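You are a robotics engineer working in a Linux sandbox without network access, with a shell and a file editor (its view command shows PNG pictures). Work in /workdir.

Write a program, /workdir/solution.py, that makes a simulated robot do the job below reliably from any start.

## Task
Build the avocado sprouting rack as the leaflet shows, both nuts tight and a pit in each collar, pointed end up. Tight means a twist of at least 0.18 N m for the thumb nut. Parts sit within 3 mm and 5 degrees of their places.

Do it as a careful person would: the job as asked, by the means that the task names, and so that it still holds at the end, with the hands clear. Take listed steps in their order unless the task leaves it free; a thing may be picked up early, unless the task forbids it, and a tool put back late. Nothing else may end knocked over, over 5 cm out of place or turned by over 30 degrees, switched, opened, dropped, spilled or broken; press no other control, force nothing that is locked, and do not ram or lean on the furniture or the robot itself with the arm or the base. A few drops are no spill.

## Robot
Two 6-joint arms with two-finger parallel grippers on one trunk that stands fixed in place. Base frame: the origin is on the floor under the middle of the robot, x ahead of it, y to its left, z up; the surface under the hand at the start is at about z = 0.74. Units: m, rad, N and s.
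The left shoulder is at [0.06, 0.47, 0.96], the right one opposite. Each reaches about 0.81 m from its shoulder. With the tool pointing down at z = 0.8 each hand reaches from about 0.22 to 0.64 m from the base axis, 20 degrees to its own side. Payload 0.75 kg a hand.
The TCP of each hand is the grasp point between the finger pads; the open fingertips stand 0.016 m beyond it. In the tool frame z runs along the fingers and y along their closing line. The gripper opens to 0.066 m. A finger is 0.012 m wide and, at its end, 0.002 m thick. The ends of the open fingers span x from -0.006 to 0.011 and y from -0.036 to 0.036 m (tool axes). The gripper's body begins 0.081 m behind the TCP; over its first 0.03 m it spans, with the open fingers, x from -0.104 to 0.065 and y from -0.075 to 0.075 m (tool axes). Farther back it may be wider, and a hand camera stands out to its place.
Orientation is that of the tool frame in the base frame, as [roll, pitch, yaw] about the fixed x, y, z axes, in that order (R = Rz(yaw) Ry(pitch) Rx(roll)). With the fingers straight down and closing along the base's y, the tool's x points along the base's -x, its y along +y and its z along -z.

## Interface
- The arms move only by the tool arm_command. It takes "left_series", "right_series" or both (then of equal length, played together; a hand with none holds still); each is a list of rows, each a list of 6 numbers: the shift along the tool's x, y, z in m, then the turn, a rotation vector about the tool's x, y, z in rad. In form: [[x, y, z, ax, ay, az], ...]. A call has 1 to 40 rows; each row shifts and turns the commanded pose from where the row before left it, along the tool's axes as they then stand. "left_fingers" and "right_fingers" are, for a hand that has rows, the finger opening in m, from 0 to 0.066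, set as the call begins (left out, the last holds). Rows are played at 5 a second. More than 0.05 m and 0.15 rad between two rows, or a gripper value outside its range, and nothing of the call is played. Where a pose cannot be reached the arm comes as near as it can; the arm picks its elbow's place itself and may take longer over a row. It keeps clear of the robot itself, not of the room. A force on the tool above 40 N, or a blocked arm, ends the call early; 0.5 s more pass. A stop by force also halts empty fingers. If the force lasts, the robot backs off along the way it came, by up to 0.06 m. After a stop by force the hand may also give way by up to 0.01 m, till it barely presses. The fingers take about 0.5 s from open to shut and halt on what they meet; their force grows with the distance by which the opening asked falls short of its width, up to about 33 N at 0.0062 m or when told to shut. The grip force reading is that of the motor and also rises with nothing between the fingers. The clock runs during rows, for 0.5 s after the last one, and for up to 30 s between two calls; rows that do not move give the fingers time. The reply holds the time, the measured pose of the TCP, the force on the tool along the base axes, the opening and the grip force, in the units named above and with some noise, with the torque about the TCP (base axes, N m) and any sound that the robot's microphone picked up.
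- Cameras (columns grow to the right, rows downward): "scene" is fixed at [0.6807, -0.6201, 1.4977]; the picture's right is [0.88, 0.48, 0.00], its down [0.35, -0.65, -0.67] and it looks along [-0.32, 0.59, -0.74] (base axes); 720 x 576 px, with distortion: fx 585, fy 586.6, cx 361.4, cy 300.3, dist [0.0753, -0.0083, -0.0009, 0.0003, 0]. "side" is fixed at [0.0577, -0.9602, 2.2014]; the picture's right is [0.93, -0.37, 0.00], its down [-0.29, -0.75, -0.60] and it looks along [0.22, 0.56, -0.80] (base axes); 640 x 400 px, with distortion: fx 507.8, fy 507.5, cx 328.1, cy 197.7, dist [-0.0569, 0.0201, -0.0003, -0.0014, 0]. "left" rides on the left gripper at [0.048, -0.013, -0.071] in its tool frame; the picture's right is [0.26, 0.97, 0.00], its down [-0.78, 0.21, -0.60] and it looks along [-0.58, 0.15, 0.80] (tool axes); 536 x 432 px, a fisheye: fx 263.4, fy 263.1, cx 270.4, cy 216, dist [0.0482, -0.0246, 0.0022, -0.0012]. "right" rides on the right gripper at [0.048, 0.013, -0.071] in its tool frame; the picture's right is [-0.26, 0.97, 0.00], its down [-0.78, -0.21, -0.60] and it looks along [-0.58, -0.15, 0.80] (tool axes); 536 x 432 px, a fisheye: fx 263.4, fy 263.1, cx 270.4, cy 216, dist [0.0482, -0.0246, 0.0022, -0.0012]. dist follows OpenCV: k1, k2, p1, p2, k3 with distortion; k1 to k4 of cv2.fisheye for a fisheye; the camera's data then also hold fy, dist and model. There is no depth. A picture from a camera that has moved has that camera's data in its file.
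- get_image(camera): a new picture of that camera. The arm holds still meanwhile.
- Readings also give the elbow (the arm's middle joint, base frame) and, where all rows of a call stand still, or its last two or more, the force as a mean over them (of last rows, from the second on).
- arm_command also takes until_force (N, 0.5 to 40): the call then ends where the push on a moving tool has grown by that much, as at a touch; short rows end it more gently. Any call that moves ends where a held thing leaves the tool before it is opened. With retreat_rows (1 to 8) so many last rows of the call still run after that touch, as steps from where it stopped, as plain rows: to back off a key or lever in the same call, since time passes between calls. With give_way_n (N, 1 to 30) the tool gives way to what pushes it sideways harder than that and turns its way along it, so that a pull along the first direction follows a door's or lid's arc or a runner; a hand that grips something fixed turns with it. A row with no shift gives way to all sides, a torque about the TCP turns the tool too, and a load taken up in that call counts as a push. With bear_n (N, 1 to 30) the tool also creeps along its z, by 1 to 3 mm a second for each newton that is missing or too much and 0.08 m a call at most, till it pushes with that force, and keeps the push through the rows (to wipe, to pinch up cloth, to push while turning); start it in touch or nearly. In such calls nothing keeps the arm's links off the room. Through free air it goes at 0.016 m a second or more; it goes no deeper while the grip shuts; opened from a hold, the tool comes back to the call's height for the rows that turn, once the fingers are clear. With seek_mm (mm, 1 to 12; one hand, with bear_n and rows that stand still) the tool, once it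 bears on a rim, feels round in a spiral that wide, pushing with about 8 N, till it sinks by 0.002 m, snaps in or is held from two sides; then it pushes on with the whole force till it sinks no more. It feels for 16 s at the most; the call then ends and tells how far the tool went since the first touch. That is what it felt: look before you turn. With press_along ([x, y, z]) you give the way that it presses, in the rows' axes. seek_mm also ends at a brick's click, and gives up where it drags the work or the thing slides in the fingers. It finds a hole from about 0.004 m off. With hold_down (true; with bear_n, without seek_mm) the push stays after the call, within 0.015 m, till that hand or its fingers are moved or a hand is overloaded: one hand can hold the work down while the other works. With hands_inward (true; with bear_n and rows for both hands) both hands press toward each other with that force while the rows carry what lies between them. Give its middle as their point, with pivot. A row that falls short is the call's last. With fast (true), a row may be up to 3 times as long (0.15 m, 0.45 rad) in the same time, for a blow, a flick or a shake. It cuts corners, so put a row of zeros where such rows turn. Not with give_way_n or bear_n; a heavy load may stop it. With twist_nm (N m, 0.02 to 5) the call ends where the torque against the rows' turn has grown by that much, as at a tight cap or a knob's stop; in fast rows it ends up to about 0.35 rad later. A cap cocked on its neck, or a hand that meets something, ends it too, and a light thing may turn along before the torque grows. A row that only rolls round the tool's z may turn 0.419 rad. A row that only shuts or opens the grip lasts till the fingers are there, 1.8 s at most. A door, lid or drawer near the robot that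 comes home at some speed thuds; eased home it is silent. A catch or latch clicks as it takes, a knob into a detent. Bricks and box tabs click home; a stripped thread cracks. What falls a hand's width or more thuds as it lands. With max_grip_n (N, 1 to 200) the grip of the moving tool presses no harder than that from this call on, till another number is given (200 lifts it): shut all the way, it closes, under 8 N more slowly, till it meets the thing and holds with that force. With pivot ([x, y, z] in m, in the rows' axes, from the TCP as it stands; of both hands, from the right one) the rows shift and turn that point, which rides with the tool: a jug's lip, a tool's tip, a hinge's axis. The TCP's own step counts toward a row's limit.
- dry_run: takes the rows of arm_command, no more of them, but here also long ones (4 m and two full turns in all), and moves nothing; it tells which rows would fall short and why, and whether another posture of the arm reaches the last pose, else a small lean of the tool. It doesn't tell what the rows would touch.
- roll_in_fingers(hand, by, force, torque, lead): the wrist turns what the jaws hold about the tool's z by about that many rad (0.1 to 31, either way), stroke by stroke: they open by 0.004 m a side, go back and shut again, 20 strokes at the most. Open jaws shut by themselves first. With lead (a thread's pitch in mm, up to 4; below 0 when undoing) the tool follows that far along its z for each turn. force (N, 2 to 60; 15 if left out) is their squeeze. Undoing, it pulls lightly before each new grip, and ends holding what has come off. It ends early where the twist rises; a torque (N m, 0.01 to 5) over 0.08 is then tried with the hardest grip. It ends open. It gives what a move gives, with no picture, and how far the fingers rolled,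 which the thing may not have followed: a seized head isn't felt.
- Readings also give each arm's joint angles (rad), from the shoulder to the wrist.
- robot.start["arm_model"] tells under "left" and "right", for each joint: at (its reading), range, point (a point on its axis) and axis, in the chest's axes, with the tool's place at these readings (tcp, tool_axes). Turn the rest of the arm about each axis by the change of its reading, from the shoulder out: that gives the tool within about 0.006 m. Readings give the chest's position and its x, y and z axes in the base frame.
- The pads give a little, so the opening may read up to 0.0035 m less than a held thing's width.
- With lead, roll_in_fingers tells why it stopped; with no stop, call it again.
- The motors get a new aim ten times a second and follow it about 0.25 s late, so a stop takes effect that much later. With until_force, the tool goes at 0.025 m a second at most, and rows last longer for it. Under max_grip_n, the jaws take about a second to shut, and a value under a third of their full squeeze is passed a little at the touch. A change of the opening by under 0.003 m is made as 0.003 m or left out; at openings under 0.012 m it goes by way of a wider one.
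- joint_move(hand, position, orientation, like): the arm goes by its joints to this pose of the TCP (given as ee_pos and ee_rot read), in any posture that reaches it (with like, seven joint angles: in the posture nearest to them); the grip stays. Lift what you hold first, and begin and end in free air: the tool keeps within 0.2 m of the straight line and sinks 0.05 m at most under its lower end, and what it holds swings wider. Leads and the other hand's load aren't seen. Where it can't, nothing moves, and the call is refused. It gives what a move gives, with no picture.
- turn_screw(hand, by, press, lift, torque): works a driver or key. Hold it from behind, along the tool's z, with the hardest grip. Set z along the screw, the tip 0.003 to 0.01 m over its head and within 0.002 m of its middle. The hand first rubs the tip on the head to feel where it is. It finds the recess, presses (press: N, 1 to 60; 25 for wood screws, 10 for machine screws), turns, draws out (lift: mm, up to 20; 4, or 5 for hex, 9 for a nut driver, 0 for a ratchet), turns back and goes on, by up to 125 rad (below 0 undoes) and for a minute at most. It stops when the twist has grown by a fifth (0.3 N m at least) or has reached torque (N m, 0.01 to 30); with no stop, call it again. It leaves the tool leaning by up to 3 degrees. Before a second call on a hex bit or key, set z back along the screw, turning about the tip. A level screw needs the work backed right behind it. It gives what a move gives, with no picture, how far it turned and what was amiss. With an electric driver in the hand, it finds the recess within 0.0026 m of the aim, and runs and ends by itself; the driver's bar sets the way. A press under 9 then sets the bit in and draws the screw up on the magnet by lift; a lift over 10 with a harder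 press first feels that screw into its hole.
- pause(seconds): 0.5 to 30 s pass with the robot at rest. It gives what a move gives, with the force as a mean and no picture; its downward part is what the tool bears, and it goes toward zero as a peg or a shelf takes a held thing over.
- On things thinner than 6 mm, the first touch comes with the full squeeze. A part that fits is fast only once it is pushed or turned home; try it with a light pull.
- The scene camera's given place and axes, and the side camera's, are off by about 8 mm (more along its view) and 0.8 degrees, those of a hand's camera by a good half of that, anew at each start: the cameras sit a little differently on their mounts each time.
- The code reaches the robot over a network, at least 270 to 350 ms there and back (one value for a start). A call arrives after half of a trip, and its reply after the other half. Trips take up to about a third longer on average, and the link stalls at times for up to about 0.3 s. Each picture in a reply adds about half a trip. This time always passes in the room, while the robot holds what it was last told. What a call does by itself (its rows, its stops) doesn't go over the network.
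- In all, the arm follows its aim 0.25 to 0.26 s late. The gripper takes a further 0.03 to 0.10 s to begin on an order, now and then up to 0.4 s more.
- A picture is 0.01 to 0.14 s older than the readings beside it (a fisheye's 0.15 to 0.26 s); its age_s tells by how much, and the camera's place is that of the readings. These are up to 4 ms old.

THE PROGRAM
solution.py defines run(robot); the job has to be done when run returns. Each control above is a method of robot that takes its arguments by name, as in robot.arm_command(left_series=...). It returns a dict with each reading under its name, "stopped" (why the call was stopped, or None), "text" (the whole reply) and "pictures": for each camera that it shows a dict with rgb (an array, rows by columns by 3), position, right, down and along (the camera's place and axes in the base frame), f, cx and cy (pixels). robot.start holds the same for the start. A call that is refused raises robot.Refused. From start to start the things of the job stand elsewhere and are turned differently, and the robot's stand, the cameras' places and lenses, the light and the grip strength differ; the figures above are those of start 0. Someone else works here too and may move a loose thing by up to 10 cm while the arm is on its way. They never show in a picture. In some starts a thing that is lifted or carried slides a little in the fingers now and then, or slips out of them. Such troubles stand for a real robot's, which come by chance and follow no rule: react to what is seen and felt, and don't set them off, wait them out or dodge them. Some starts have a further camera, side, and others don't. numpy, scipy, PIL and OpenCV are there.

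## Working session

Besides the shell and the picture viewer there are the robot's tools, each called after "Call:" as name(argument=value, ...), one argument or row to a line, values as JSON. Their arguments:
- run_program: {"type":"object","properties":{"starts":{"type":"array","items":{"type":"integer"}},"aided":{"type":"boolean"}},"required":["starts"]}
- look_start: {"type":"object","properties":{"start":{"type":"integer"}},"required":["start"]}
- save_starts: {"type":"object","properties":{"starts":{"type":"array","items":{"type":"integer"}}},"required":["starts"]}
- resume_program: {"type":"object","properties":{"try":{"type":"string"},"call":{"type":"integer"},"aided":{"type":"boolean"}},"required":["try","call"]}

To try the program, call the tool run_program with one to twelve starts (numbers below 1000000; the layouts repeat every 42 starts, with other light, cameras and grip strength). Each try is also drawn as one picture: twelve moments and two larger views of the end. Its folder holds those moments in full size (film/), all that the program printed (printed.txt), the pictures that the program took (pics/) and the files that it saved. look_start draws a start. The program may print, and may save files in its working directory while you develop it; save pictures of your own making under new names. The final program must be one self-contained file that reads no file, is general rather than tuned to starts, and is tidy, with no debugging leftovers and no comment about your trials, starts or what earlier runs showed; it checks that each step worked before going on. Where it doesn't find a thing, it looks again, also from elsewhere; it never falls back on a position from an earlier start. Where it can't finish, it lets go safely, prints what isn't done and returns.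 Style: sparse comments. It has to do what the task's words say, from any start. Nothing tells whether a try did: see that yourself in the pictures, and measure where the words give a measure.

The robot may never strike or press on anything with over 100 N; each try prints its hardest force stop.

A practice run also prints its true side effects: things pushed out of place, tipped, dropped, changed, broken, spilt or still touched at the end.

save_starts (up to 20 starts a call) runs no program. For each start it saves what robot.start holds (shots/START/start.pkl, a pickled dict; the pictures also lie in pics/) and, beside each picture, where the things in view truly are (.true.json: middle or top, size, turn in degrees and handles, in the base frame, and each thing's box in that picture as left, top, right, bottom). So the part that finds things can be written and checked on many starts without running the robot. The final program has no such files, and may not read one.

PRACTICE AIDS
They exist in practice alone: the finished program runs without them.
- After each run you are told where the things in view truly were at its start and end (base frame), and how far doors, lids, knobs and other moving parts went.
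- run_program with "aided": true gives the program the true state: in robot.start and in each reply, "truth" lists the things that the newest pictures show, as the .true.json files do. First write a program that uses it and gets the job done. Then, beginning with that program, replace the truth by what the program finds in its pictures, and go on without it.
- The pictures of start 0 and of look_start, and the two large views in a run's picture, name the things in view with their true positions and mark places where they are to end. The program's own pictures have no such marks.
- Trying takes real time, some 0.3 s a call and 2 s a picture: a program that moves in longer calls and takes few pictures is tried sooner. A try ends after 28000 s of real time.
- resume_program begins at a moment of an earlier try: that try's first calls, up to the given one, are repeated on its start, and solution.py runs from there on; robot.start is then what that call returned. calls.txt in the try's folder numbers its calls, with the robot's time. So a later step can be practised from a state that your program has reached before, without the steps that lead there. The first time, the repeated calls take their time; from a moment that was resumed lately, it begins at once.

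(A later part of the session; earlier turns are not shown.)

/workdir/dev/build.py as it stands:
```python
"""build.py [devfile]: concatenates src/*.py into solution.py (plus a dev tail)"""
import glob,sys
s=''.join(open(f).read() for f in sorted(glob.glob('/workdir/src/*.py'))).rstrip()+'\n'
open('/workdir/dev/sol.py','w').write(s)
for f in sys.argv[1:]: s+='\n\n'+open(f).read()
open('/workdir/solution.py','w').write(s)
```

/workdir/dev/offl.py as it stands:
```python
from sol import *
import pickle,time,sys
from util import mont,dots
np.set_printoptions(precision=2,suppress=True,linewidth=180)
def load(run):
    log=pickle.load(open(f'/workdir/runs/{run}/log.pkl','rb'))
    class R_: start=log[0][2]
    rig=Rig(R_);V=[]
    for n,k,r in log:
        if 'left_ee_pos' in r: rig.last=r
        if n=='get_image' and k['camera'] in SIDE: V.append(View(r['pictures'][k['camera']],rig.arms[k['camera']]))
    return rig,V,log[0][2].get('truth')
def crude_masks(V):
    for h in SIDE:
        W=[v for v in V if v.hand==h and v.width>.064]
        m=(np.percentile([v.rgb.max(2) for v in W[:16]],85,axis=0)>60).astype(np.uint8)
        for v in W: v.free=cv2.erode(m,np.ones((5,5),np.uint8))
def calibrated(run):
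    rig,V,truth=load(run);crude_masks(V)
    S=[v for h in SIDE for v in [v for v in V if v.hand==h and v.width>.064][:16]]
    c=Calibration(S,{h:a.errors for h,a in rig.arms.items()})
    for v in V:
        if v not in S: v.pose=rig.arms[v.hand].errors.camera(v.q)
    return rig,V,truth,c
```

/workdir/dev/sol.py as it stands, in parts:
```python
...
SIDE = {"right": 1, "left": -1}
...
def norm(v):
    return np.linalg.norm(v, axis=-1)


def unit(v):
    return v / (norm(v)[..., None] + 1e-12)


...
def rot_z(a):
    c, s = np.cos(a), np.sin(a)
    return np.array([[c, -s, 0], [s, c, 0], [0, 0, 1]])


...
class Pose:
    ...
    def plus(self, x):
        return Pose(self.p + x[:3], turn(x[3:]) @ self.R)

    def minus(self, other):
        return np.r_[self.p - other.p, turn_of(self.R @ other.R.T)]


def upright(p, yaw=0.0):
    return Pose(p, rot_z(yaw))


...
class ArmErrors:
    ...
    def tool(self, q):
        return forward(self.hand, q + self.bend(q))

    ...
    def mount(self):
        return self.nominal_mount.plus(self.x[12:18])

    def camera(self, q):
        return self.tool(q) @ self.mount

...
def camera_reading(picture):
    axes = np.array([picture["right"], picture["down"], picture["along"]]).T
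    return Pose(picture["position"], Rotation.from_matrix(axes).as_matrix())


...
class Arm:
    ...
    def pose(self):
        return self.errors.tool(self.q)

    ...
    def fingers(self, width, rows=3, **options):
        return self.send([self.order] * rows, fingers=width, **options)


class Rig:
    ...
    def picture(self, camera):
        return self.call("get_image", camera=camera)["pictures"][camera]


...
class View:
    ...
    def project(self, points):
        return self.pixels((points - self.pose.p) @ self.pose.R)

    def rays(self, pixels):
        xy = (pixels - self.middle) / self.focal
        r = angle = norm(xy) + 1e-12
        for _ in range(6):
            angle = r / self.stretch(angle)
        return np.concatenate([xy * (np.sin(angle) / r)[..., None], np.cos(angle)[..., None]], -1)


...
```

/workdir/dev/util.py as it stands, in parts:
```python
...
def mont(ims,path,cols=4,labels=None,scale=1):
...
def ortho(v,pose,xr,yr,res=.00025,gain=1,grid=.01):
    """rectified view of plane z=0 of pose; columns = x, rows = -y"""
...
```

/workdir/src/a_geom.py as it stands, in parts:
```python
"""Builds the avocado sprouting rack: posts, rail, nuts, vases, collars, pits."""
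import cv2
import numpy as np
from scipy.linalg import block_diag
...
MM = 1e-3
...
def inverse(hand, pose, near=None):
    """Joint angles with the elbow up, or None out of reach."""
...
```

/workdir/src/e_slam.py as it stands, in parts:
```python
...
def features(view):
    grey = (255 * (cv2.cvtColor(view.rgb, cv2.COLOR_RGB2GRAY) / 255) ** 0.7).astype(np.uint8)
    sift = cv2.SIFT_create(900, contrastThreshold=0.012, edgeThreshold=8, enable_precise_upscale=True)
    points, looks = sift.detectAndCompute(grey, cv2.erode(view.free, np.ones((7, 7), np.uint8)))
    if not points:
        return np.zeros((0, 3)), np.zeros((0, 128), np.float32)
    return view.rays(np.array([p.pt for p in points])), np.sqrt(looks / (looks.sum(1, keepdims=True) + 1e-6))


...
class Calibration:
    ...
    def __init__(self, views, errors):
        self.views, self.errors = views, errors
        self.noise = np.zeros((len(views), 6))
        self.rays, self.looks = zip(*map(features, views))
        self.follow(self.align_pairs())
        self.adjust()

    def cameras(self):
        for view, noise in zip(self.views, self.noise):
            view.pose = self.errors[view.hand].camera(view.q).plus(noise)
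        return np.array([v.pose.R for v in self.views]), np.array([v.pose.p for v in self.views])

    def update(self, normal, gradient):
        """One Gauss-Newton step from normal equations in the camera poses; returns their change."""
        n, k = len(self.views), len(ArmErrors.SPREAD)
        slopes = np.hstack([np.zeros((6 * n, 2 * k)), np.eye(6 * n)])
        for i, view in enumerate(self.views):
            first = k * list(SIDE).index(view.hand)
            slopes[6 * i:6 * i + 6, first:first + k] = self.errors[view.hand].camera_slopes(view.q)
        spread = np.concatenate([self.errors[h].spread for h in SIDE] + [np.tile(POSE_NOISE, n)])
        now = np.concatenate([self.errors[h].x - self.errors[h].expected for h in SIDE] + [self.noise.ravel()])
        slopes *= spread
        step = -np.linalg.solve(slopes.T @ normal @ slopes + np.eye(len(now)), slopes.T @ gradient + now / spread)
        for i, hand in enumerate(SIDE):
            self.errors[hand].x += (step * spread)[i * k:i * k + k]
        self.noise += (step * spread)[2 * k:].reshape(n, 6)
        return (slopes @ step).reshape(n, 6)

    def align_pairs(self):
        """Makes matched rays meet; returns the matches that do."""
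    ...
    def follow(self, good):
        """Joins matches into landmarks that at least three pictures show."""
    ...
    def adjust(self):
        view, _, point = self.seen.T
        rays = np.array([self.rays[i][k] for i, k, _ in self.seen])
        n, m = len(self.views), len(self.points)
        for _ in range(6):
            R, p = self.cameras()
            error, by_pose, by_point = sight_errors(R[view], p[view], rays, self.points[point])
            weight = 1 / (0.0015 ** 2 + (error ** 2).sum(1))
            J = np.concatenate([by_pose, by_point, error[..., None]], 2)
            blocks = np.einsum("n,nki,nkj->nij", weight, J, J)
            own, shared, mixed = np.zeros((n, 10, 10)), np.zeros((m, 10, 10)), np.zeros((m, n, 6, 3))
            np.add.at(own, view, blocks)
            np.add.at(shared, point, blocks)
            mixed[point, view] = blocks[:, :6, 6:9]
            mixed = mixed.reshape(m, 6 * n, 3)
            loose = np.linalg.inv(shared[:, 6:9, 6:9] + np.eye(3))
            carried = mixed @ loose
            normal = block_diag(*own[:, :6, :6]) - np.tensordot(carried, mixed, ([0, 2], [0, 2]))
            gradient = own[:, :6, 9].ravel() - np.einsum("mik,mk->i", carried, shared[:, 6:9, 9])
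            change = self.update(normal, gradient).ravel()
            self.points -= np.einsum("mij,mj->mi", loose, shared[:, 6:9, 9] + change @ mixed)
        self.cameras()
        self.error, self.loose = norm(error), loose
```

```bash
cd /workdir/dev && cat > m1.py <<'E'
from offl import *
from scipy.optimize import least_squares
np.set_printoptions(precision=2,suppress=True,linewidth=180)
_,err,_,_,_=pickle.load(open('/workdir/runs/008_start0/cal.pkl','rb'));e=err['right']
log=pickle.load(open(f'/workdir/runs/009_start0/log.pkl','rb'))
rig,V,truth=load('009_start0');Q=[];k_=0
for n,k,r in log:
    if 'left_ee_pos' in r: rig.last=r
    if n=='get_image': Q.append(rig.arms['right'].q)
g=lambda v:cv2.cvtColor(v.rgb,cv2.COLOR_RGB2GRAY)
v0=V[1];v0.pose=e.camera(v0.q)
m=(cv2.GaussianBlur(v0.rgb.max(2),(0,0),2)>75).astype(np.uint8);m=cv2.erode(m,np.ones((21,21),np.uint8))
p0=cv2.goodFeaturesToTrack(g(v0),400,.003,6,mask=m)
r=v0.rays(p0[:,0].astype(float))@v0.pose.R.T;X=v0.pose.p+r*((.745-v0.pose.p[2])/r[:,2])[:,None]
ok=(r[:,2]<0)&(norm(X-v0.pose.p)<.22);p0=p0[ok];X=X[ok];print(len(X))
rows=[]
for v,q in zip(V[1:],Q[1:]):
    v.pose=e.camera(v.q);guess=v.project(X).astype(np.float32)[:,None]
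    p1,st,_=cv2.calcOpticalFlowPyrLK(g(v0),g(v),p0,guess.copy(),winSize=(17,17),maxLevel=1,flags=cv2.OPTFLOW_USE_INITIAL_FLOW)
    P0=v.pose
    def f(x): v.pose=P0.plus(x*1e-3);return (v.project(X)-p1[:,0]).ravel()
    s=least_squares(f,np.zeros(6),loss='cauchy',f_scale=.15);T=P0.plus(s.x*1e-3)@e.mount.inv
    rows.append(np.r_[T.p,e.tool(v.q).p,e.tool(q).p]*1e3)
rows=np.array(rows);rows-=np.tile(rows[:12].mean(0).reshape(3,3),1).ravel()
print('true std',rows[:12,:3].std(0),'cam-true',(rows[:12,3:6]-rows[:12,:3]).std(0),'ee-true',(rows[:12,6:]-rows[:12,:3]).std(0))
for i,r in enumerate(rows): 
  if i<12 or i in range(12,30) or i>47: print(i,r[:3],r[3:6]-r[:3],r[6:]-r[:3])
E
python3 m1.py
```

```text
11
true std [0.9  2.03 3.38] cam-true [0.72 2.1  3.21] ee-true [0.74 2.06 3.16]
0 [1.07 0.17 1.91] [-0.52  0.82  1.29] [-0.6   1.12  1.29]
1 [-1.01 -0.03  0.76] [0.89 0.73 1.31] [1.06 0.82 1.26]
2 [-0.42 -0.93 -1.34] [-0.36  0.8   0.54] [-0.53  0.92  0.54]
3 [ 1.6   0.25 -1.29] [-0.74  0.71  0.73] [-0.55  0.74  0.81]
4 [-0.34 -1.34 -2.08] [0.31 1.35 1.97] [0.18 1.34 1.93]
5 [ 0.24  0.04 -0.12] [ 0.13  0.04 -0.01] [-0.01  0.06 -0.04]
6 [ 0.3  -0.08 -0.58] [-0.39 -0.01 -0.61] [-0.47 -0.01 -0.38]
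7 [-1.92  6.33 10.41] [  1.93  -6.8  -10.38] [  1.95  -6.63 -10.27]
8 [ 0.56 -0.22 -1.11] [-0.19  0.2   1.47] [-0.04  0.02  1.21]
9 [-0.37 -1.96 -3.04] [-0.18  1.35  1.63] [-0.31  1.16  1.61]
10 [ 0.63 -1.3  -1.73] [-0.59  0.86  0.88] [-0.51  0.7   0.97]
11 [-0.33 -0.94 -1.8 ] [-0.3  -0.04  1.2 ] [-0.16 -0.25  1.06]
12 [-3.5  -1.72 -6.7 ] [-0.71 -1.98 -2.11] [-0.63 -2.04 -1.94]
13 [-14.67  -3.07  -6.36] [10.35 -0.74 -2.37] [10.44 -0.79 -2.19]
14 [ -2.7   -4.95 -10.28] [-1.63  1.03  1.56] [-1.63  0.99  1.74]
15 [-0.97 -2.18 -7.04] [-3.45 -1.84 -1.79] [-3.46 -1.88 -1.71]
16 [-31.77   1.06   4.17] [ 27.23  -5.18 -13.  ] [ 27.23  -5.21 -12.82]
17 [  0.13  -0.86 -10.48] [-5.63 -3.75  0.02] [-5.48 -3.58 -0.05]
18 [ -1.09  -8.47 -15.86] [-4.79  3.41  4.93] [-4.67  3.44  4.73]
19 [-9.9  -3.88 -9.71] [ 3.29 -1.57 -2.01] [ 3.13 -1.75 -2.39]
20 [ -6.35  -6.48 -14.11] [-0.26  0.93  2.59] [-0.42  0.75  2.21]
21 [-6.7  -2.64 -9.03] [ 1.57 -1.84  1.83] [ 1.56 -2.12  1.22]
22 [-6.37 -3.09 -7.03] [ 1.5  -1.25  0.17] [ 1.63 -1.47  0.3 ]
23 [-6.45 -4.62 -7.81] [1.8  0.16 1.46] [1.91 0.26 1.36]
24 [-4.7  -3.92 -4.25] [1.86 0.77 0.84] [1.79 0.75 0.77]
25 [ 0.83  1.38 -3.34] [-3.43 -4.41  0.06] [-3.45 -4.46  0.05]
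26 [-3.    0.29 -2.1 ] [ 0.82 -3.2  -0.76] [ 0.59 -3.07 -0.79]
27 [-1.49  0.59 -1.64] [-0.38 -3.03 -0.43] [-0.23 -3.37 -0.56]
28 [-3.95 -0.65  0.61] [ 2.92 -1.   -1.79] [ 3.06 -1.04 -1.95]
29 [-0.8  -3.06 -2.3 ] [-0.18  1.38  1.39] [-0.09  1.27  1.18]
48 [ 3.36 -5.46 -3.66] [-3.7   6.34  2.02] [-3.79  6.25  2.22]
49 [-0.46 -0.01 -3.12] [-0.19  0.51  1.2 ] [-0.17  0.7   1.2 ]
50 [-0.8  -0.74 -1.84] [-0.68  0.46  0.02] [-0.55  0.43 -0.14]
51 [-4.3   0.03 -1.74] [ 2.58 -0.54 -0.1 ] [ 2.55 -0.84 -0.23]
52 [-2.61 -1.36 -3.6 ] [1.   0.76 1.87] [0.95 0.55 1.83]
53 [-1.1  -1.1  -2.59] [-0.5   0.41  1.08] [-0.44  0.49  1.03]
54 [-1.13 -1.38 -2.74] [-0.38  0.68  1.22] [-0.32  0.76  1.28]
55 [-0.91 -1.89 -3.38] [-0.6   0.98  1.95] [-0.54  1.08  2.01]
56 [-1.48 -1.61 -2.61] [-0.04  0.6   1.28] [0.02 0.7  1.35]
57 [-1.74 -5.77 -3.21] [0.51 4.82 1.96] [0.48 4.86 2.04]
58 [-0.15 -1.21 -1.49] [-0.72  0.3   0.59] [-1.02  0.3   0.3 ]
59 [ 0.74 -0.14 -1.05] [-1.22 -0.51 -0.4 ] [-1.41 -0.46 -0.58]
60 [ 0.46 -0.82 -2.37] [-1.07 -0.04  0.71] [-1.12  0.22  0.45]
61 [ 0.34 -2.12 -3.87] [-1.07  1.14  2.09] [-1.11  1.32  1.86]
62 [-0.38 -1.89 -3.55] [-0.36  0.9   1.77] [-0.39  1.09  1.45]
63 [-1.06 -2.59 -3.81] [0.18 1.37 1.99] [0.09 1.59 1.7 ]
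64 [-0.08 -0.24 -1.11] [-0.68 -0.97 -0.7 ] [-0.69 -0.76 -1.  ]
65 [-0.27 -1.07 -3.04] [-0.38 -0.14  1.24] [-0.4   0.06  0.93]
```

```bash
cd /workdir/dev && cat > m1.py <<'E'
from offl import *
from util import ortho
np.set_printoptions(precision=2,suppress=True,linewidth=180)
_,err,_,_,_=pickle.load(open('/workdir/runs/008_start0/cal.pkl','rb'));e=err['right']
log=pickle.load(open(f'/workdir/runs/009_start0/log.pkl','rb'))
rig,V,truth=load('009_start0');Q=[];k_=0
for n,k,r in log:
    if 'left_ee_pos' in r: rig.last=r
    if n=='get_image': Q.append(rig.arms['right'].q)
P=upright([.535,-.165,.752]);rows=[];ref=None;ims=[]
for v,q in zip(V[1:],Q[1:]):
    o=[]
    for qq in (v.q,q):
        v.pose=e.camera(qq);im=ortho(v,P,(-.022,.022),(-.018,.018),res=.0002,grid=0);g=im.astype(np.float32)@np.float32([-1,0,1]);g=cv2.GaussianBlur(g,(0,0),2)
        if ref is None: ref=g
        _,W=cv2.findTransformECC(ref,g,np.eye(2,3,dtype=np.float32),cv2.MOTION_TRANSLATION);o+=list(W[:,2]*.2)
    rows.append(np.r_[e.tool(q).p*1e3,o]);ims.append(im)
rows=np.array(rows);rows-=rows[:12].mean(0)
print('back: reading std',rows[:12,:3].std(0),'image shift left over, cam',rows[:12,3:5].std(0),'ee',rows[:12,5:].std(0))
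for i in range(12,66,9): print(i,rows[i:i+9,3:].std(0));print(rows[i:i+9,:3].T)
mont(ims[::11],'/workdir/tmp/a.png',cols=6)
E
python3 m1.py
```

```text
back: reading std [0.53 0.7  1.27] image shift left over, cam [0.13 0.1 ] ee [0.18 0.13]
12 [0.13 0.05 0.3  0.15]
[[ -4.13  -4.23  -4.33  -4.43  -4.54  -5.34  -5.76  -6.76  -6.76]
 [ -3.76  -3.86  -3.96  -4.05  -4.15  -4.45  -5.04  -5.63  -5.73]
 [ -8.64  -8.54  -8.54  -8.74  -8.64 -10.53 -11.13 -12.1  -11.9 ]]
21 [0.32 0.13 0.39 0.16]
[[-5.14 -4.74 -4.54 -2.92 -2.62 -2.41 -1.71 -0.89 -0.89]
 [-4.76 -4.56 -4.36 -3.17 -3.07 -2.78 -2.78 -1.69 -1.79]
 [-7.81 -6.73 -6.45 -3.48 -3.29 -2.89 -2.21 -1.34 -1.13]]
30 [0.09 0.05 0.07 0.1 ]
[[-0.39 -0.18 -0.86 -0.86 -0.85 -1.43 -1.62 -1.52 -1.51]
 [-1.39 -1.1  -0.4  -0.2  -0.    0.99  1.09  1.29  1.49]
 [-1.24 -1.24 -1.12 -1.13 -1.03 -1.14 -1.14 -1.04 -1.04]]
39 [0.1  0.08 0.14 0.1 ]
[[-1.42 -1.72 -1.52 -1.22 -1.12 -0.92 -0.73 -0.33 -0.33]
 [ 1.49  1.09  1.19  1.18  1.18  1.18  0.98  1.19  0.99]
 [-1.04 -1.12 -1.02 -1.02 -0.92 -0.93 -0.93 -1.05 -1.35]]
48 [0.07 0.05 0.11 0.17]
[[-0.43 -0.63 -1.35 -1.75 -1.65 -1.55 -1.45 -1.45 -1.46]
 [ 0.79  0.69 -0.31 -0.81 -0.81 -0.61 -0.61 -0.81 -0.91]
 [-1.44 -1.92 -1.98 -1.97 -1.77 -1.57 -1.47 -1.37 -1.27]]
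57 [0.1  0.07 0.09 0.06]
[[-1.26 -1.16 -0.66 -0.67 -0.77 -0.77 -0.97 -0.77 -0.67]
 [-0.91 -0.91 -0.6  -0.6  -0.8  -0.8  -1.   -1.   -1.  ]
 [-1.17 -1.19 -1.62 -1.92 -2.01 -2.11 -2.11 -2.11 -2.11]]
```

View /workdir/tmp/a.png

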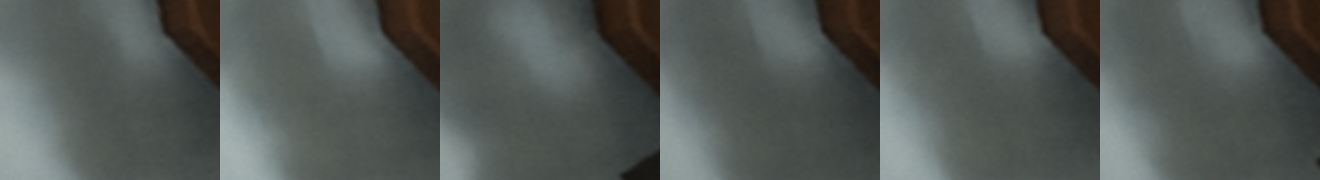

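```bash
cd /workdir/dev && cat > m1.py <<'E'
from offl import *
from util import ortho
V,err,truth,L,Q=pickle.load(open('/workdir/runs/008_start0/cal.pkl','rb'))
g=lambda a:(255*(a/255)**.5).astype(np.uint8)
W=[v for v in V if v.hand=='right'][:16]
m=np.percentile([v.rgb for v in W],80,axis=0)
ims=[g(m)[110:330,60:500]]
v=W[0];v.rgb=g(m);v.pose=err['right'].mount
a=ortho(v,Pose([0,-.033,0],np.array([[1,0,0],[0,0,1],[0,-1,0]]).T),(-.035,.035),(-.06,.025),res=.0002)
b=ortho(v,Pose([0,.033,0],np.array([[1,0,0],[0,0,1],[0,-1,0]]).T),(-.035,.035),(-.06,.025),res=.0002)
big=cv2.resize(ims[0],None,fx=3,fy=3,interpolation=cv2.INTER_CUBIC)
M=np.zeros((660+426,1320,3),np.uint8);M[:660]=big;M[660:660+a.shape[0],:a.shape[1]]=a;M[660:660+b.shape[0],400:400+b.shape[1]]=b
cv2.imwrite('/workdir/tmp/a.png',M[...,::-1])
E
python3 m1.py
```

```text
(no output)
```

View /workdir/tmp/a.png

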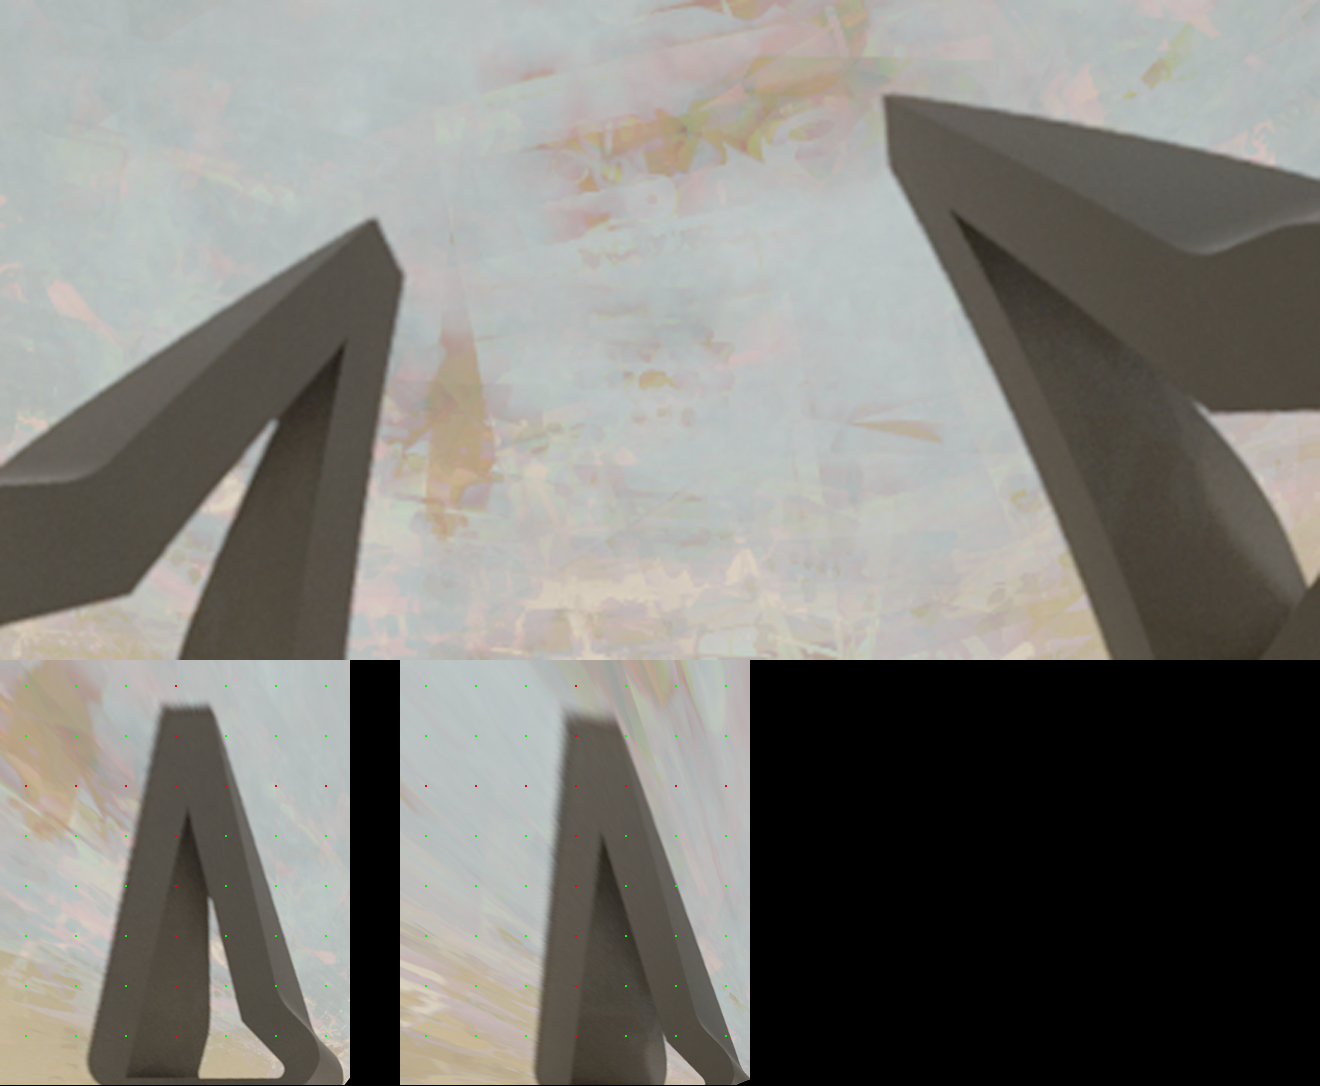

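```bash
cd /workdir/dev && cat > fingerfit.py <<'E'
from offl import *
from scipy.optimize import least_squares
import copy
sets=[]
for run in ('008_start0','005_start1','005_start5','005_start8','005_start15'):
    rig,V,truth,c=calibrated(run)
    for h in SIDE:
        W=[v for v in V if v.hand==h]
        v=copy.copy(W[0]);v.rgb=np.percentile([w.rgb for w in W[:16]],80,axis=0).astype(np.uint8);v.width=np.median([w.width for w in W[:16]])
        sets.append((run,h,rig.arms[h].errors.mount,[v]+[w for w in W[16:21] if .005<w.width<.06],rig.arms[h].errors.nominal_mount))
pickle.dump(sets,open('/workdir/tmp/fsets.pkl','wb'))
E
python3 fingerfit.py; cat > fingerfit2.py <<'E'
from offl import *
from scipy.optimize import least_squares
sets=pickle.load(open('/workdir/tmp/fsets.pkl','rb'))
# model mm: xa, xb, zt, yt, A2(x,y at z=-35), C1 y, C2(x,y at z=-15)
m0=np.array([-3,7.5,15.5,0,-15,6,1,18,14.])
def lines(m,w,s):
    xa,xb,zt,yt,ax,ay,c1,cx,cy=m
    L=np.array([[[xa,yt,zt],[ax,ay,-35]],[[xa,yt,zt],[xb,yt,zt]],[[xb,c1,zt],[cx,cy,-15]]])*1e-3
    return (L+[0,w/2,0])*[1,s,1]
def samples(m,v):
    out=[]
    for s in(1,-1):
        near=s==SIDE[v.hand];L=lines(m,v.width,s)
        for k,ts in enumerate((np.linspace(.05,.95,16),np.linspace(.2,.8,6),np.linspace(.08,.95,12))):
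            if near and v.width<.04 and k<2: continue
            if near and v.width<.06 and k==2: ts=ts*.7
            out+=[(L[k,0]+t*(L[k,1]-L[k,0]),unit(L[k,1]-L[k,0])) for t in ts]
    return np.array(out).transpose(1,0,2)
def mount(S,x): return Pose(R=rot_z(x[6]*1e-3))@S[2].plus(x[:6]*1e-3)
X=np.zeros((len(sets),7));m=m0.copy()
for reach in (10,8,5,3,3):
    obs=[]
    for S,x in zip(sets,X):
        for v in S[3]:
            v.pose=mount(S,x);P,T=samples(m,v);uv=v.project(P);t=unit(v.project(P+1e-4*T)-uv);n=t[:,::-1]*[1,-1]
            g=(uv[:,None,None]+np.arange(-reach-1,reach+2)[:,None,None]*n[:,None,None]+np.arange(-1,2)[:,None]*t[:,None,None]).astype(np.float32)
            c=cv2.remap(v.rgb.astype(np.float32),g[...,0].reshape(len(P),-1),g[...,1].reshape(len(P),-1),cv2.INTER_LINEAR).reshape(len(P),-1,3,3).mean(2)
            G=norm(c[:,2:]-c[:,:-2]);k=G[:,1:-1].argmax(1)+1;i=np.arange(len(P));a,b,d=G[i,k-1],G[i,k],G[i,k+1]
            off=k-reach+np.clip(.5*(a-d)/(a-2*b+d-1e-6),-.5,.5)
            obs.append((uv+off[:,None]*n,n,(b>25)*(1 if v.width>.06 else .5)))
    def f(p,show=False):
        m,X=p[:9],p[9:].reshape(-1,7);r=[];k=0
        for S,x in zip(sets,X):
            for v in S[3]:
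                v.pose=mount(S,x);uv,n,w=obs[k];k+=1;r.append(((v.project(samples(m,v)[0])-uv)*n).sum(1)*w/.25)
        if show: return r
        return np.concatenate(r+[(X/[.7,.7,1,2,2,2,60]).ravel(),(m-m0)/10])
    s=least_squares(f,np.r_[m,X.ravel()],loss='soft_l1',max_nfev=8,x_scale='jac');m,X=s.x[:9],s.x[9:].reshape(-1,7)
    print(reach,m,np.median(abs(np.concatenate(f(s.x,True))))*.25)
for S,x in zip(sets,X): print(S[0],S[1],x,'mount-nominal',mount(S,x).minus(S[4])*1e3)
print([round(np.median(abs(r))*.25,2) for r in f(s.x,True)])
E
time python3 fingerfit2.py
```

```text
10 [ -1.83   7.9   15.94   0.   -18.45   4.63   4.47  15.71  10.76] 0.1617007599666701
8 [ -1.24   8.33  15.42  -0.17 -19.55   4.96   2.66  15.04  13.53] 0.06144394577938086
5 [ -1.49   8.23  14.99  -0.18 -19.78   4.95   2.01  14.3   14.84] 0.051703156524089994
3 [ -1.5    8.24  15.02  -0.17 -19.8    4.96   1.94  14.26  15.  ] 0.04742084837306568
3 [ -1.5    8.24  15.02  -0.17 -19.8    4.96   1.93  14.25  15.02] 0.04778365054569578
008_start0 right [ 0.89 -0.4   0.27 -0.08 -0.04  0.18 -4.08] mount-nominal [ 0.31 -0.76 -2.1  -3.01 -4.56 -3.8 ]
008_start0 left [-0.72  0.06 -0.71 -2.86 -0.34  0.02 -6.24] mount-nominal [-4.84  2.01  4.56 -3.42  0.47 -7.43]
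005_start1 right [ 0.19 -1.22 -1.22  4.11 -0.8   0.26 -4.14] mount-nominal [ 0.89 -0.25  0.41  6.89 -1.76 -3.7 ]
005_start1 left [ 0.45  0.07 -0.35 -1.45 -1.45 -0.07 -3.36] mount-nominal [-6.09 -0.69  2.23 -4.64 -2.32 -3.69]
005_start5 right [ -1.25  -0.86   0.78   1.01  -0.34   0.14 -12.1 ] mount-nominal [ -1.78  -2.67  -7.44   2.48   0.5  -10.02]
005_start5 left [ 0.81 -0.89 -0.07 -3.7  -0.22  0.14 -0.8 ] mount-nominal [-3.15 -0.49  2.14 -1.44 -2.83 -0.66]
005_start8 right [ 0.42 -1.46  0.09  2.18  0.34  0.31 -4.27] mount-nominal [ 6.12 -3.96 -4.61  3.19  6.36 -3.63]
005_start8 left [-0.43  0.13  0.89 -2.57  2.42 -0.02  5.35] mount-nominal [ 7.01  2.12 -8.9  -0.59  0.02  4.95]
005_start15 right [-0.71  0.07  0.95  0.92  0.39 -0.06  9.3 ] mount-nominal [-2.64 -2.04  3.01 -3.89  2.73  9.01]
005_start15 left [ 0.02 -1.34 -0.72 -3.85  0.57  0.23 -1.33] mount-nominal [-2.78 -1.07 -2.3  -3.55 -1.81 -1.67]
[np.float64(0.03), np.float64(0.04), np.float64(0.06), np.float64(0.05), np.float64(0.03), np.float64(0.05), np.float64(0.03), np.float64(0.06), np.float64(0.08), np.float64(0.04), np.float64(0.05), np.float64(0.07), np.float64(0.07), np.float64(0.05), np.float64(0.03), np.float64(0.05), np.float64(0.06), np.float64(0.06), np.float64(0.05), np.float64(0.05), np.float64(0.03), np.float64(0.04), np.float64(0.05), np.float64(0.06), np.float64(0.05), np.float64(0.07), np.float64(0.01), np.float64(0.04), np.float64(0.04), np.float64(0.04), np.float64(0.06), np.float64(0.06), np.float64(0.02), np.float64(0.04)]
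real	1m6.208s
user	1m7.870s
sys	0m0.098s
```

```bash
cd /workdir
cat > src/d_view.py <<'E'
# ---------------------------------------------------------------- pictures

# Sections of a finger in the tool frame: z, x from, x to, and y from, y to beyond half the opening.
FINGER = np.array([[15, -1.5, 8.3, -0.2, 2], [0, -7, 11.3, 1.4, 8.5], [-15, -12.5, 14.3, 2.9, 15], [-23, -16, 17, 3.8, 19],
                   [-31, -24, 24, 4.6, 23], [-40, -28, 26, 5.5, 26], [-50, -27, 23, 6.5, 28], [-73, -23, 19, 7, 30]]) * MM
FINGER_EDGES = np.array([[[-1.5, -0.17, 15], [-19.8, 4.96, -35]], [[0, -0.17, 15], [6.7, -0.17, 15]],
                         [[8.24, 1.93, 15], [14.25, 15, -15]]]) * MM
TIP = np.array([3.4, 0, 15.0]) * MM


def finger_corners(width):
    """Corners of both fingers' sections: (finger, section, corner, xyz)."""
    one = FINGER[:, [[1, 3, 0], [1, 4, 0], [2, 4, 0], [2, 3, 0]]] + [0, width / 2, 0]
    return np.array([one, one * [1, -1, 1]])


class View:
    """A hand camera's picture with its lens and its pose."""

    def __init__(self, picture, arm):
        self.rgb = np.ascontiguousarray(picture["rgb"])
        self.focal = np.array([picture["f"], picture["fy"]])
        self.middle = np.array([picture["cx"], picture["cy"]])
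        self.dist = picture["dist"]
        self.hand, self.width = arm.hand, arm.width
        q = inverse(arm.hand, camera_reading(picture) @ arm.errors.nominal_mount.inv, arm.q)
        self.q = arm.q if q is None else q
        self.pose = arm.errors.camera(self.q)
        self.mask(arm.errors.mount)

    def stretch(self, angle):
        k, a2 = self.dist, angle * angle
        return 1 + a2 * (k[0] + a2 * (k[1] + a2 * (k[2] + a2 * k[3])))

    def pixels(self, local):
        r = np.hypot(local[..., 0], local[..., 1]) + 1e-12
        angle = np.arctan2(r, local[..., 2])
        return self.middle + self.focal * local[..., :2] * (angle * self.stretch(np.minimum(angle, 1.4)) / r)[..., None]

    def project(self, points):
        return self.pixels((points - self.pose.p) @ self.pose.R)

    def rays(self, pixels):
        xy = (pixels - self.middle) / self.focal
        r = angle = norm(xy) + 1e-12
        for _ in range(6):
            angle = r / self.stretch(angle)
        return np.concatenate([xy * (np.sin(angle) / r)[..., None], np.cos(angle)[..., None]], -1)

    def mask(self, mount, margin=3):
        """Marks the pixels that show neither the fingers nor the lens's dark corners."""
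        free = np.zeros(self.rgb.shape[:2], np.uint8)
        cv2.circle(free, np.int32(self.middle), int(1.09 * self.focal[0]), 1, -1)
        corners = finger_corners(self.width)
        rings = np.concatenate([corners, (corners + np.roll(corners, 1, 2)) / 2], 2)
        for finger in self.pixels(mount.inv @ rings):
            for pair in zip(finger, finger[1:]):
                cv2.fillConvexPoly(free, cv2.convexHull(np.int32(np.concatenate(pair) + 0.5)), 0)
        free[-25:] = 0
        self.free = cv2.erode(free, np.ones((2 * margin + 1,) * 2, np.uint8), borderValue=0)

    def shows(self, pixels):
        at = np.clip(pixels + 0.5, 0, np.array(self.free.shape[::-1]) - 1).astype(int)
        return self.free[at[..., 1], at[..., 0]] > 0

    def colours(self, pixels):
        grid = np.float32(pixels).reshape(len(pixels), -1, 2)
        return cv2.remap(np.float32(self.rgb), grid, None, cv2.INTER_LINEAR).reshape(*pixels.shape[:-1], 3)


class Edges:
    """The contrast across the picture of a model's edges, up to some pixels to either side."""

    def __init__(self, view, points, tangents, reach):
        self.view, self.points, self.reach = view, points, reach
        self.at = view.project(points)
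        moved = (view.project(points[:, None] + 1e-5 * np.eye(3)) - self.at[:, None]) / 1e-5
        along = unit(np.einsum("nij,ni->nj", moved, tangents))
        self.across = along[:, ::-1] * [1, -1]
        self.slopes = np.einsum("nij,nj->ni", moved, self.across)
        line = self.at[:, None] + np.arange(-reach - 2, reach + 3)[:, None] * self.across[:, None]
        strip = view.colours(line[:, :, None] + np.array([-1.5, 0, 1.5])[:, None] * along[:, None, None]).mean(2)
        self.contrast = norm(strip[:, 2:] - strip[:, :-2]) / (norm(strip).mean(1, keepdims=True) + 40)

    def by_pose(self, origin):
        return np.hstack([self.slopes, np.cross(self.points - origin, self.slopes)])

    def nearest(self):
        """Offset in pixels and strength, from 0 to 1, of the likeliest edge for each point."""
        before, here, after = self.contrast[:, :-2], self.contrast[:, 1:-1], self.contrast[:, 2:]
        offsets = np.arange(-self.reach, self.reach + 1)
        strength = (here >= before) * (here > after) * here ** 2 / (here ** 2 + 0.06 ** 2)
        best = np.arange(len(here)), (strength * np.sqrt(here) * np.exp(-2 * (offsets / self.reach) ** 2)).argmax(1)
        a, b, c = before[best], here[best], after[best]
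        return offsets[best[1]] + np.clip((c - a) / (2 * (2 * b - a - c) + 1e-9), -0.5, 0.5), strength[best]


def finger_equations(view, mount, reach):
    """Normal equations in the camera's seat from the outlines of the open fingers."""
    view.pose = mount
    lines = np.concatenate([(FINGER_EDGES + [0, view.width / 2, 0]) * [1, s, 1] for s in (1, -1)])
    points = np.linspace(lines[:, 0], lines[:, 1], 14)[1:-1].reshape(-1, 3)
    edges = Edges(view, points, np.tile(lines[:, 1] - lines[:, 0], (12, 1)), reach)
    offset, strength = edges.nearest()
    J, weight = edges.by_pose(mount.p), strength / (0.35 ** 2 + (2 * offset / reach) ** 2)
    return J.T * weight @ J, J.T @ (weight * offset)


E
python3 - <<'E'
import re
s=open('/workdir/src/e_slam.py').read()
s=s.replace('''        self.rays, self.looks = zip(*map(features, views))
        self.follow(self.align_pairs())
        self.adjust()
''','''        self.fingers = {hand: self.blend([v for v in views if v.hand == hand]) for hand in SIDE}
        self.rays, self.looks = zip(*map(features, views))
        self.follow(self.align_pairs())
        self.adjust()
        for view in views:
            view.mask(errors[view.hand].mount)

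    @staticmethod
    def blend(views):
        """A picture in which only the dark fingers stay sharp."""
        view = copy.copy(views[0])
        view.rgb = np.percentile([v.rgb for v in views], 80, axis=0)
        return view
''')
s=s.replace("cv2.erode(view.free, np.ones((7, 7), np.uint8))","cv2.erode(view.free, np.ones((25, 25), np.uint8))")
s=s.replace("def update(self, normal, gradient):","def update(self, normal, gradient, reach=0):")
s=s.replace('''        slopes *= spread
        step = -np.linalg.solve(slopes.T @ normal @ slopes + np.eye(len(now)), slopes.T @ gradient + now / spread)
        for i, hand in enumerate(SIDE):
            self.errors[hand].x += (step * spread)[i * k:i * k + k]
        self.noise += (step * spread)[2 * k:].reshape(n, 6)
''','''        normal, gradient = slopes.T @ normal @ slopes + np.diag(spread ** -2), slopes.T @ gradient + now / spread ** 2
        for i, hand in enumerate(SIDE if reach else ()):
            seat = slice(i * k + k - 6, i * k + k)
            more = finger_equations(self.fingers[hand], self.errors[hand].mount, reach)
            normal[seat, seat] += more[0]
            gradient[seat] += more[1]
        step = -spread * np.linalg.solve(normal * spread * spread[:, None], gradient * spread)
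        for i, hand in enumerate(SIDE):
            self.errors[hand].x += step[i * k:i * k + k]
        self.noise += step[2 * k:].reshape(n, 6)
''')
s=s.replace("        for _ in range(6):\n            R, p = self.cameras()\n            error","        for reach in (0, 0, 0, 20, 12, 6, 3, 3):\n            R, p = self.cameras()\n            error")
s=s.replace("change = self.update(normal, gradient).ravel()","change = self.update(normal, gradient, reach).ravel()")
s=s.replace("cv2.cvtColor(view.rgb, cv2.COLOR_RGB2GRAY)","cv2.cvtColor(view.rgb, cv2.COLOR_RGB2GRAY)")
open('/workdir/src/e_slam.py','w').write(s)
s=open('/workdir/src/a_geom.py').read()
s=s.replace('import cv2\n','import copy\n\nimport cv2\n')
open('/workdir/src/a_geom.py','w').write(s)
s=open('/workdir/dev/offl.py').read()
s=s.replace("rig,V,truth=load(run);crude_masks(V)","rig,V,truth=load(run)").replace("if v not in S: v.pose=rig.arms[v.hand].errors.camera(v.q)","if v not in S: v.pose=rig.arms[v.hand].errors.camera(v.q);v.mask(rig.arms[v.hand].errors.mount)")
open('/workdir/dev/offl.py','w').write(s)
E
python3 dev/build.py; cd dev; cat > m1.py <<'E'
from offl import *
for run in ('005_start1','005_start5','005_start8','005_start15','008_start0'):
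    t=time.time();rig,V,truth,c=calibrated(run)
    for h,a in rig.arms.items(): print(run,h,a.errors.x[:6]*1e3,a.errors.x[12:]*1e3)
    z=c.points[:,2];print(len(z),np.median(z[abs(z-.74)<.003]),time.time()-t,c.noise.std(0)*1e3)
    pickle.dump((V,{h:a.errors for h,a in rig.arms.items()},truth,c.points),open(f'/workdir/runs/{run}/cal.pkl','wb'))
def show(v):
    im=(255*(v.rgb/255)**.5).astype(np.uint8);im[(cv2.dilate(v.free,np.ones((3,3)))-v.free)>0]=(255,0,0);return im
mont([show(V[i]) for i in (15,16,18,20,36,39)],'/workdir/tmp/a.png',cols=3,scale=.9)
E
python3 m1.py
```

```text
005_start1 right [  32.05    4.62    3.46 -103.15    9.05   16.86] [ 0.89 -0.98  0.16  1.02 -0.07 -7.94]
005_start1 left [-13.01   0.02   1.44  31.31  -4.   -13.29] [-6.1  -0.54  2.14 -3.43 -1.79 -2.82]
458 0.7407225165719571 3.1271121501922607 [0.13 0.12 0.07 0.85 0.86 0.58]
005_start5 right [ -1.65   7.73  -8.69  23.67 -20.86  73.36] [ -1.83  -2.95  -7.72   0.02   2.07 -11.35]
005_start5 left [ 5.32  2.11  4.08 10.9   4.91 -3.06] [-3.1  -0.2   2.08  0.89 -3.32  1.01]
550 0.7409575729483664 3.1848700046539307 [0.11 0.11 0.07 0.52 0.52 0.8 ]
005_start8 right [ 0.94  1.29  2.03 16.58  2.65  5.1 ] [ 6.19 -4.57 -4.72 -1.53  5.81 -6.96]
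005_start8 left [ 12.16  -4.8    4.96 -15.59  28.85  -9.28] [ 7.24  2.59 -8.95  2.83 -2.25  7.44]
362 0.7405802847928356 2.9763033390045166 [0.1  0.1  0.06 0.78 0.57 0.6 ]
005_start15 right [-28.56  -6.01  -0.4   37.78  37.37 -22.59] [-2.67 -2.15  2.89 -4.85  3.34  8.33]
005_start15 left [-16.69  -0.45  -4.87  -1.89 -27.11 -20.27] [-2.73 -0.8  -2.35 -1.38 -2.3  -0.09]
426 0.74103407900088 2.9897091388702393 [0.09 0.1  0.06 0.59 0.59 0.71]
008_start0 right [ -8.48  -3.08   6.5  -21.34  41.43   6.57] [ 0.37 -0.76 -2.07 -3.11 -5.46 -3.74]
008_start0 left [ -8.86   4.76 -12.55 -13.65   5.85 -31.56] [-4.9   2.27  4.4  -0.94  1.96 -5.93]
555 0.7400499089605842 3.432827949523926 [0.1  0.09 0.09 0.61 0.42 0.33]
```

View /workdir/tmp/a.png

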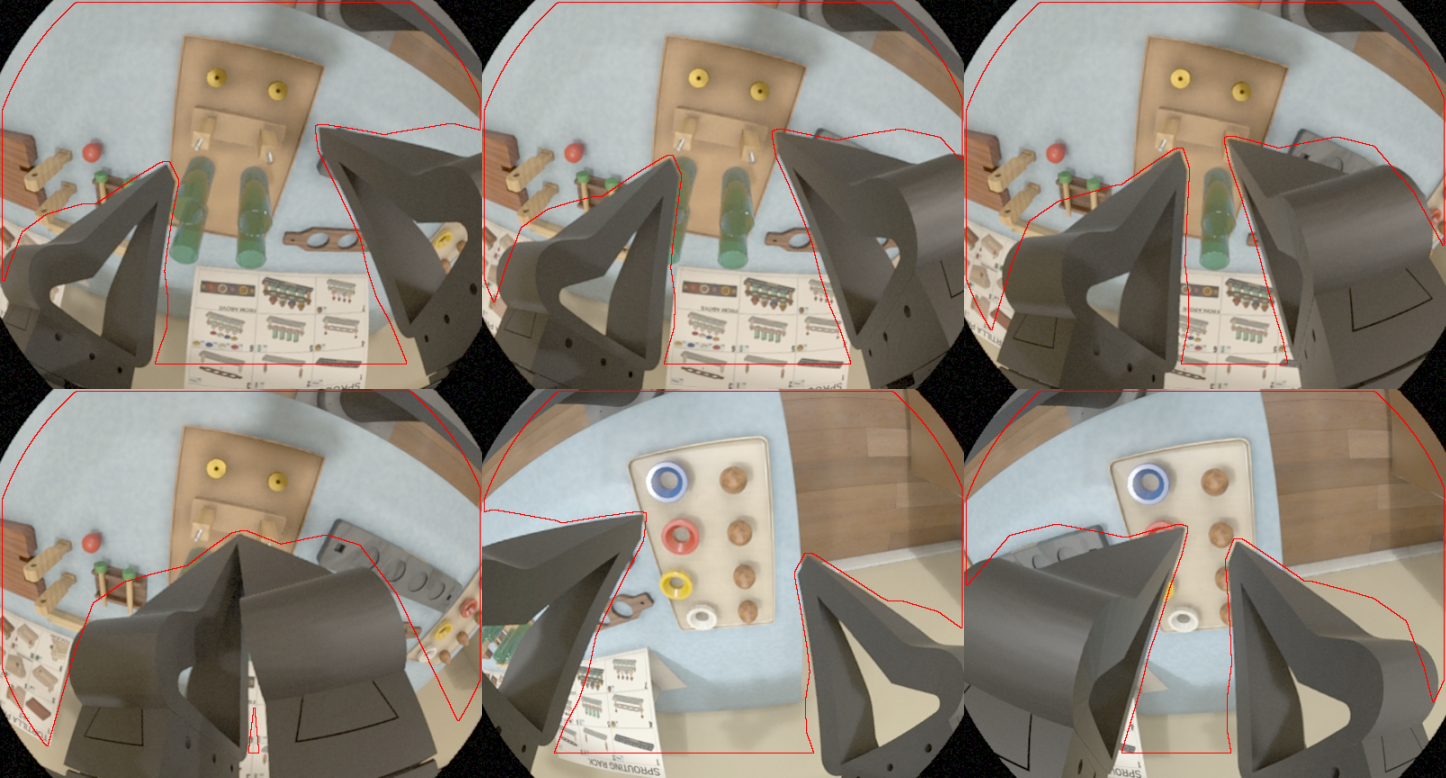

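```bash
cd /workdir && python3 - <<'E'
s=open('/workdir/src/d_view.py').read()
a=s.index('FINGER = ');b=s.index('def finger_corners')
s=s[:a]+'''FINGER = np.array([[15.7, -1.5, 8.3, -0.2, 2], [0, -7, 11.3, 1.4, 8.5], [-15, -12.5, 14.3, 2.9, 15],
                   [-27, -18, 16.5, 4.1, 20], [-38, -28, 24.5, 5.3, 25], [-48, -28, 24, 6.3, 28],
                   [-73, -23, 19, 7, 30]]) * MM
FINGER_EDGES = np.array([[[-1.5, -0.17, 15.7], [-19.8, 4.96, -34.3]], [[0, -0.17, 15.7], [6.7, -0.17, 15.7]],
                         [[8.24, 1.93, 15.7], [14.25, 15, -14.3]]]) * MM
TIP = np.array([3.4, 0, 15.7]) * MM


'''+s[b:]
open('/workdir/src/d_view.py','w').write(s)
E
python3 dev/build.py; cd dev; cat > m1.py <<'E'
from offl import *
rig,V,truth,c=calibrated('008_start0')
pickle.dump((V,{h:a.errors for h,a in rig.arms.items()},truth,c.points),open(f'/workdir/runs/008_start0/cal.pkl','wb'))
def mosaic(V,z,xr,yr,res):
    xs=np.arange(xr[1],xr[0],-res);ys=np.arange(yr[1],yr[0],-res);Y,X=np.meshgrid(ys,xs);P=np.stack([X,Y,0*X+z],-1);S=[]
    for v in V:
        uv=v.project(P);c=v.colours(uv);ok=v.shows(uv)&(norm(P-v.pose.p)<.36);c[~ok]=np.nan;S.append(c)
    m=np.nan_to_num(np.nanmedian(S,0));im=(255*(m/255)**.7).astype(np.uint8)
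    for x in np.arange(np.ceil(xr[0]/.05),xr[1]/.05):
        for y in np.arange(np.ceil(yr[0]/.05),yr[1]/.05):
            a,b=int(round((yr[1]-y*.05)/res)),int(round((xr[1]-x*.05)/res));im[b:b+2,a:a+2]=(255,0,0)
    return im
S=V[:16]+V[21:37]
mont([mosaic(S,.757,(.2,.75),(-.6,.55),.001)],'/workdir/tmp/a.png',cols=1)
E
python3 m1.py 2>/dev/null
```

```text
(no output)
```

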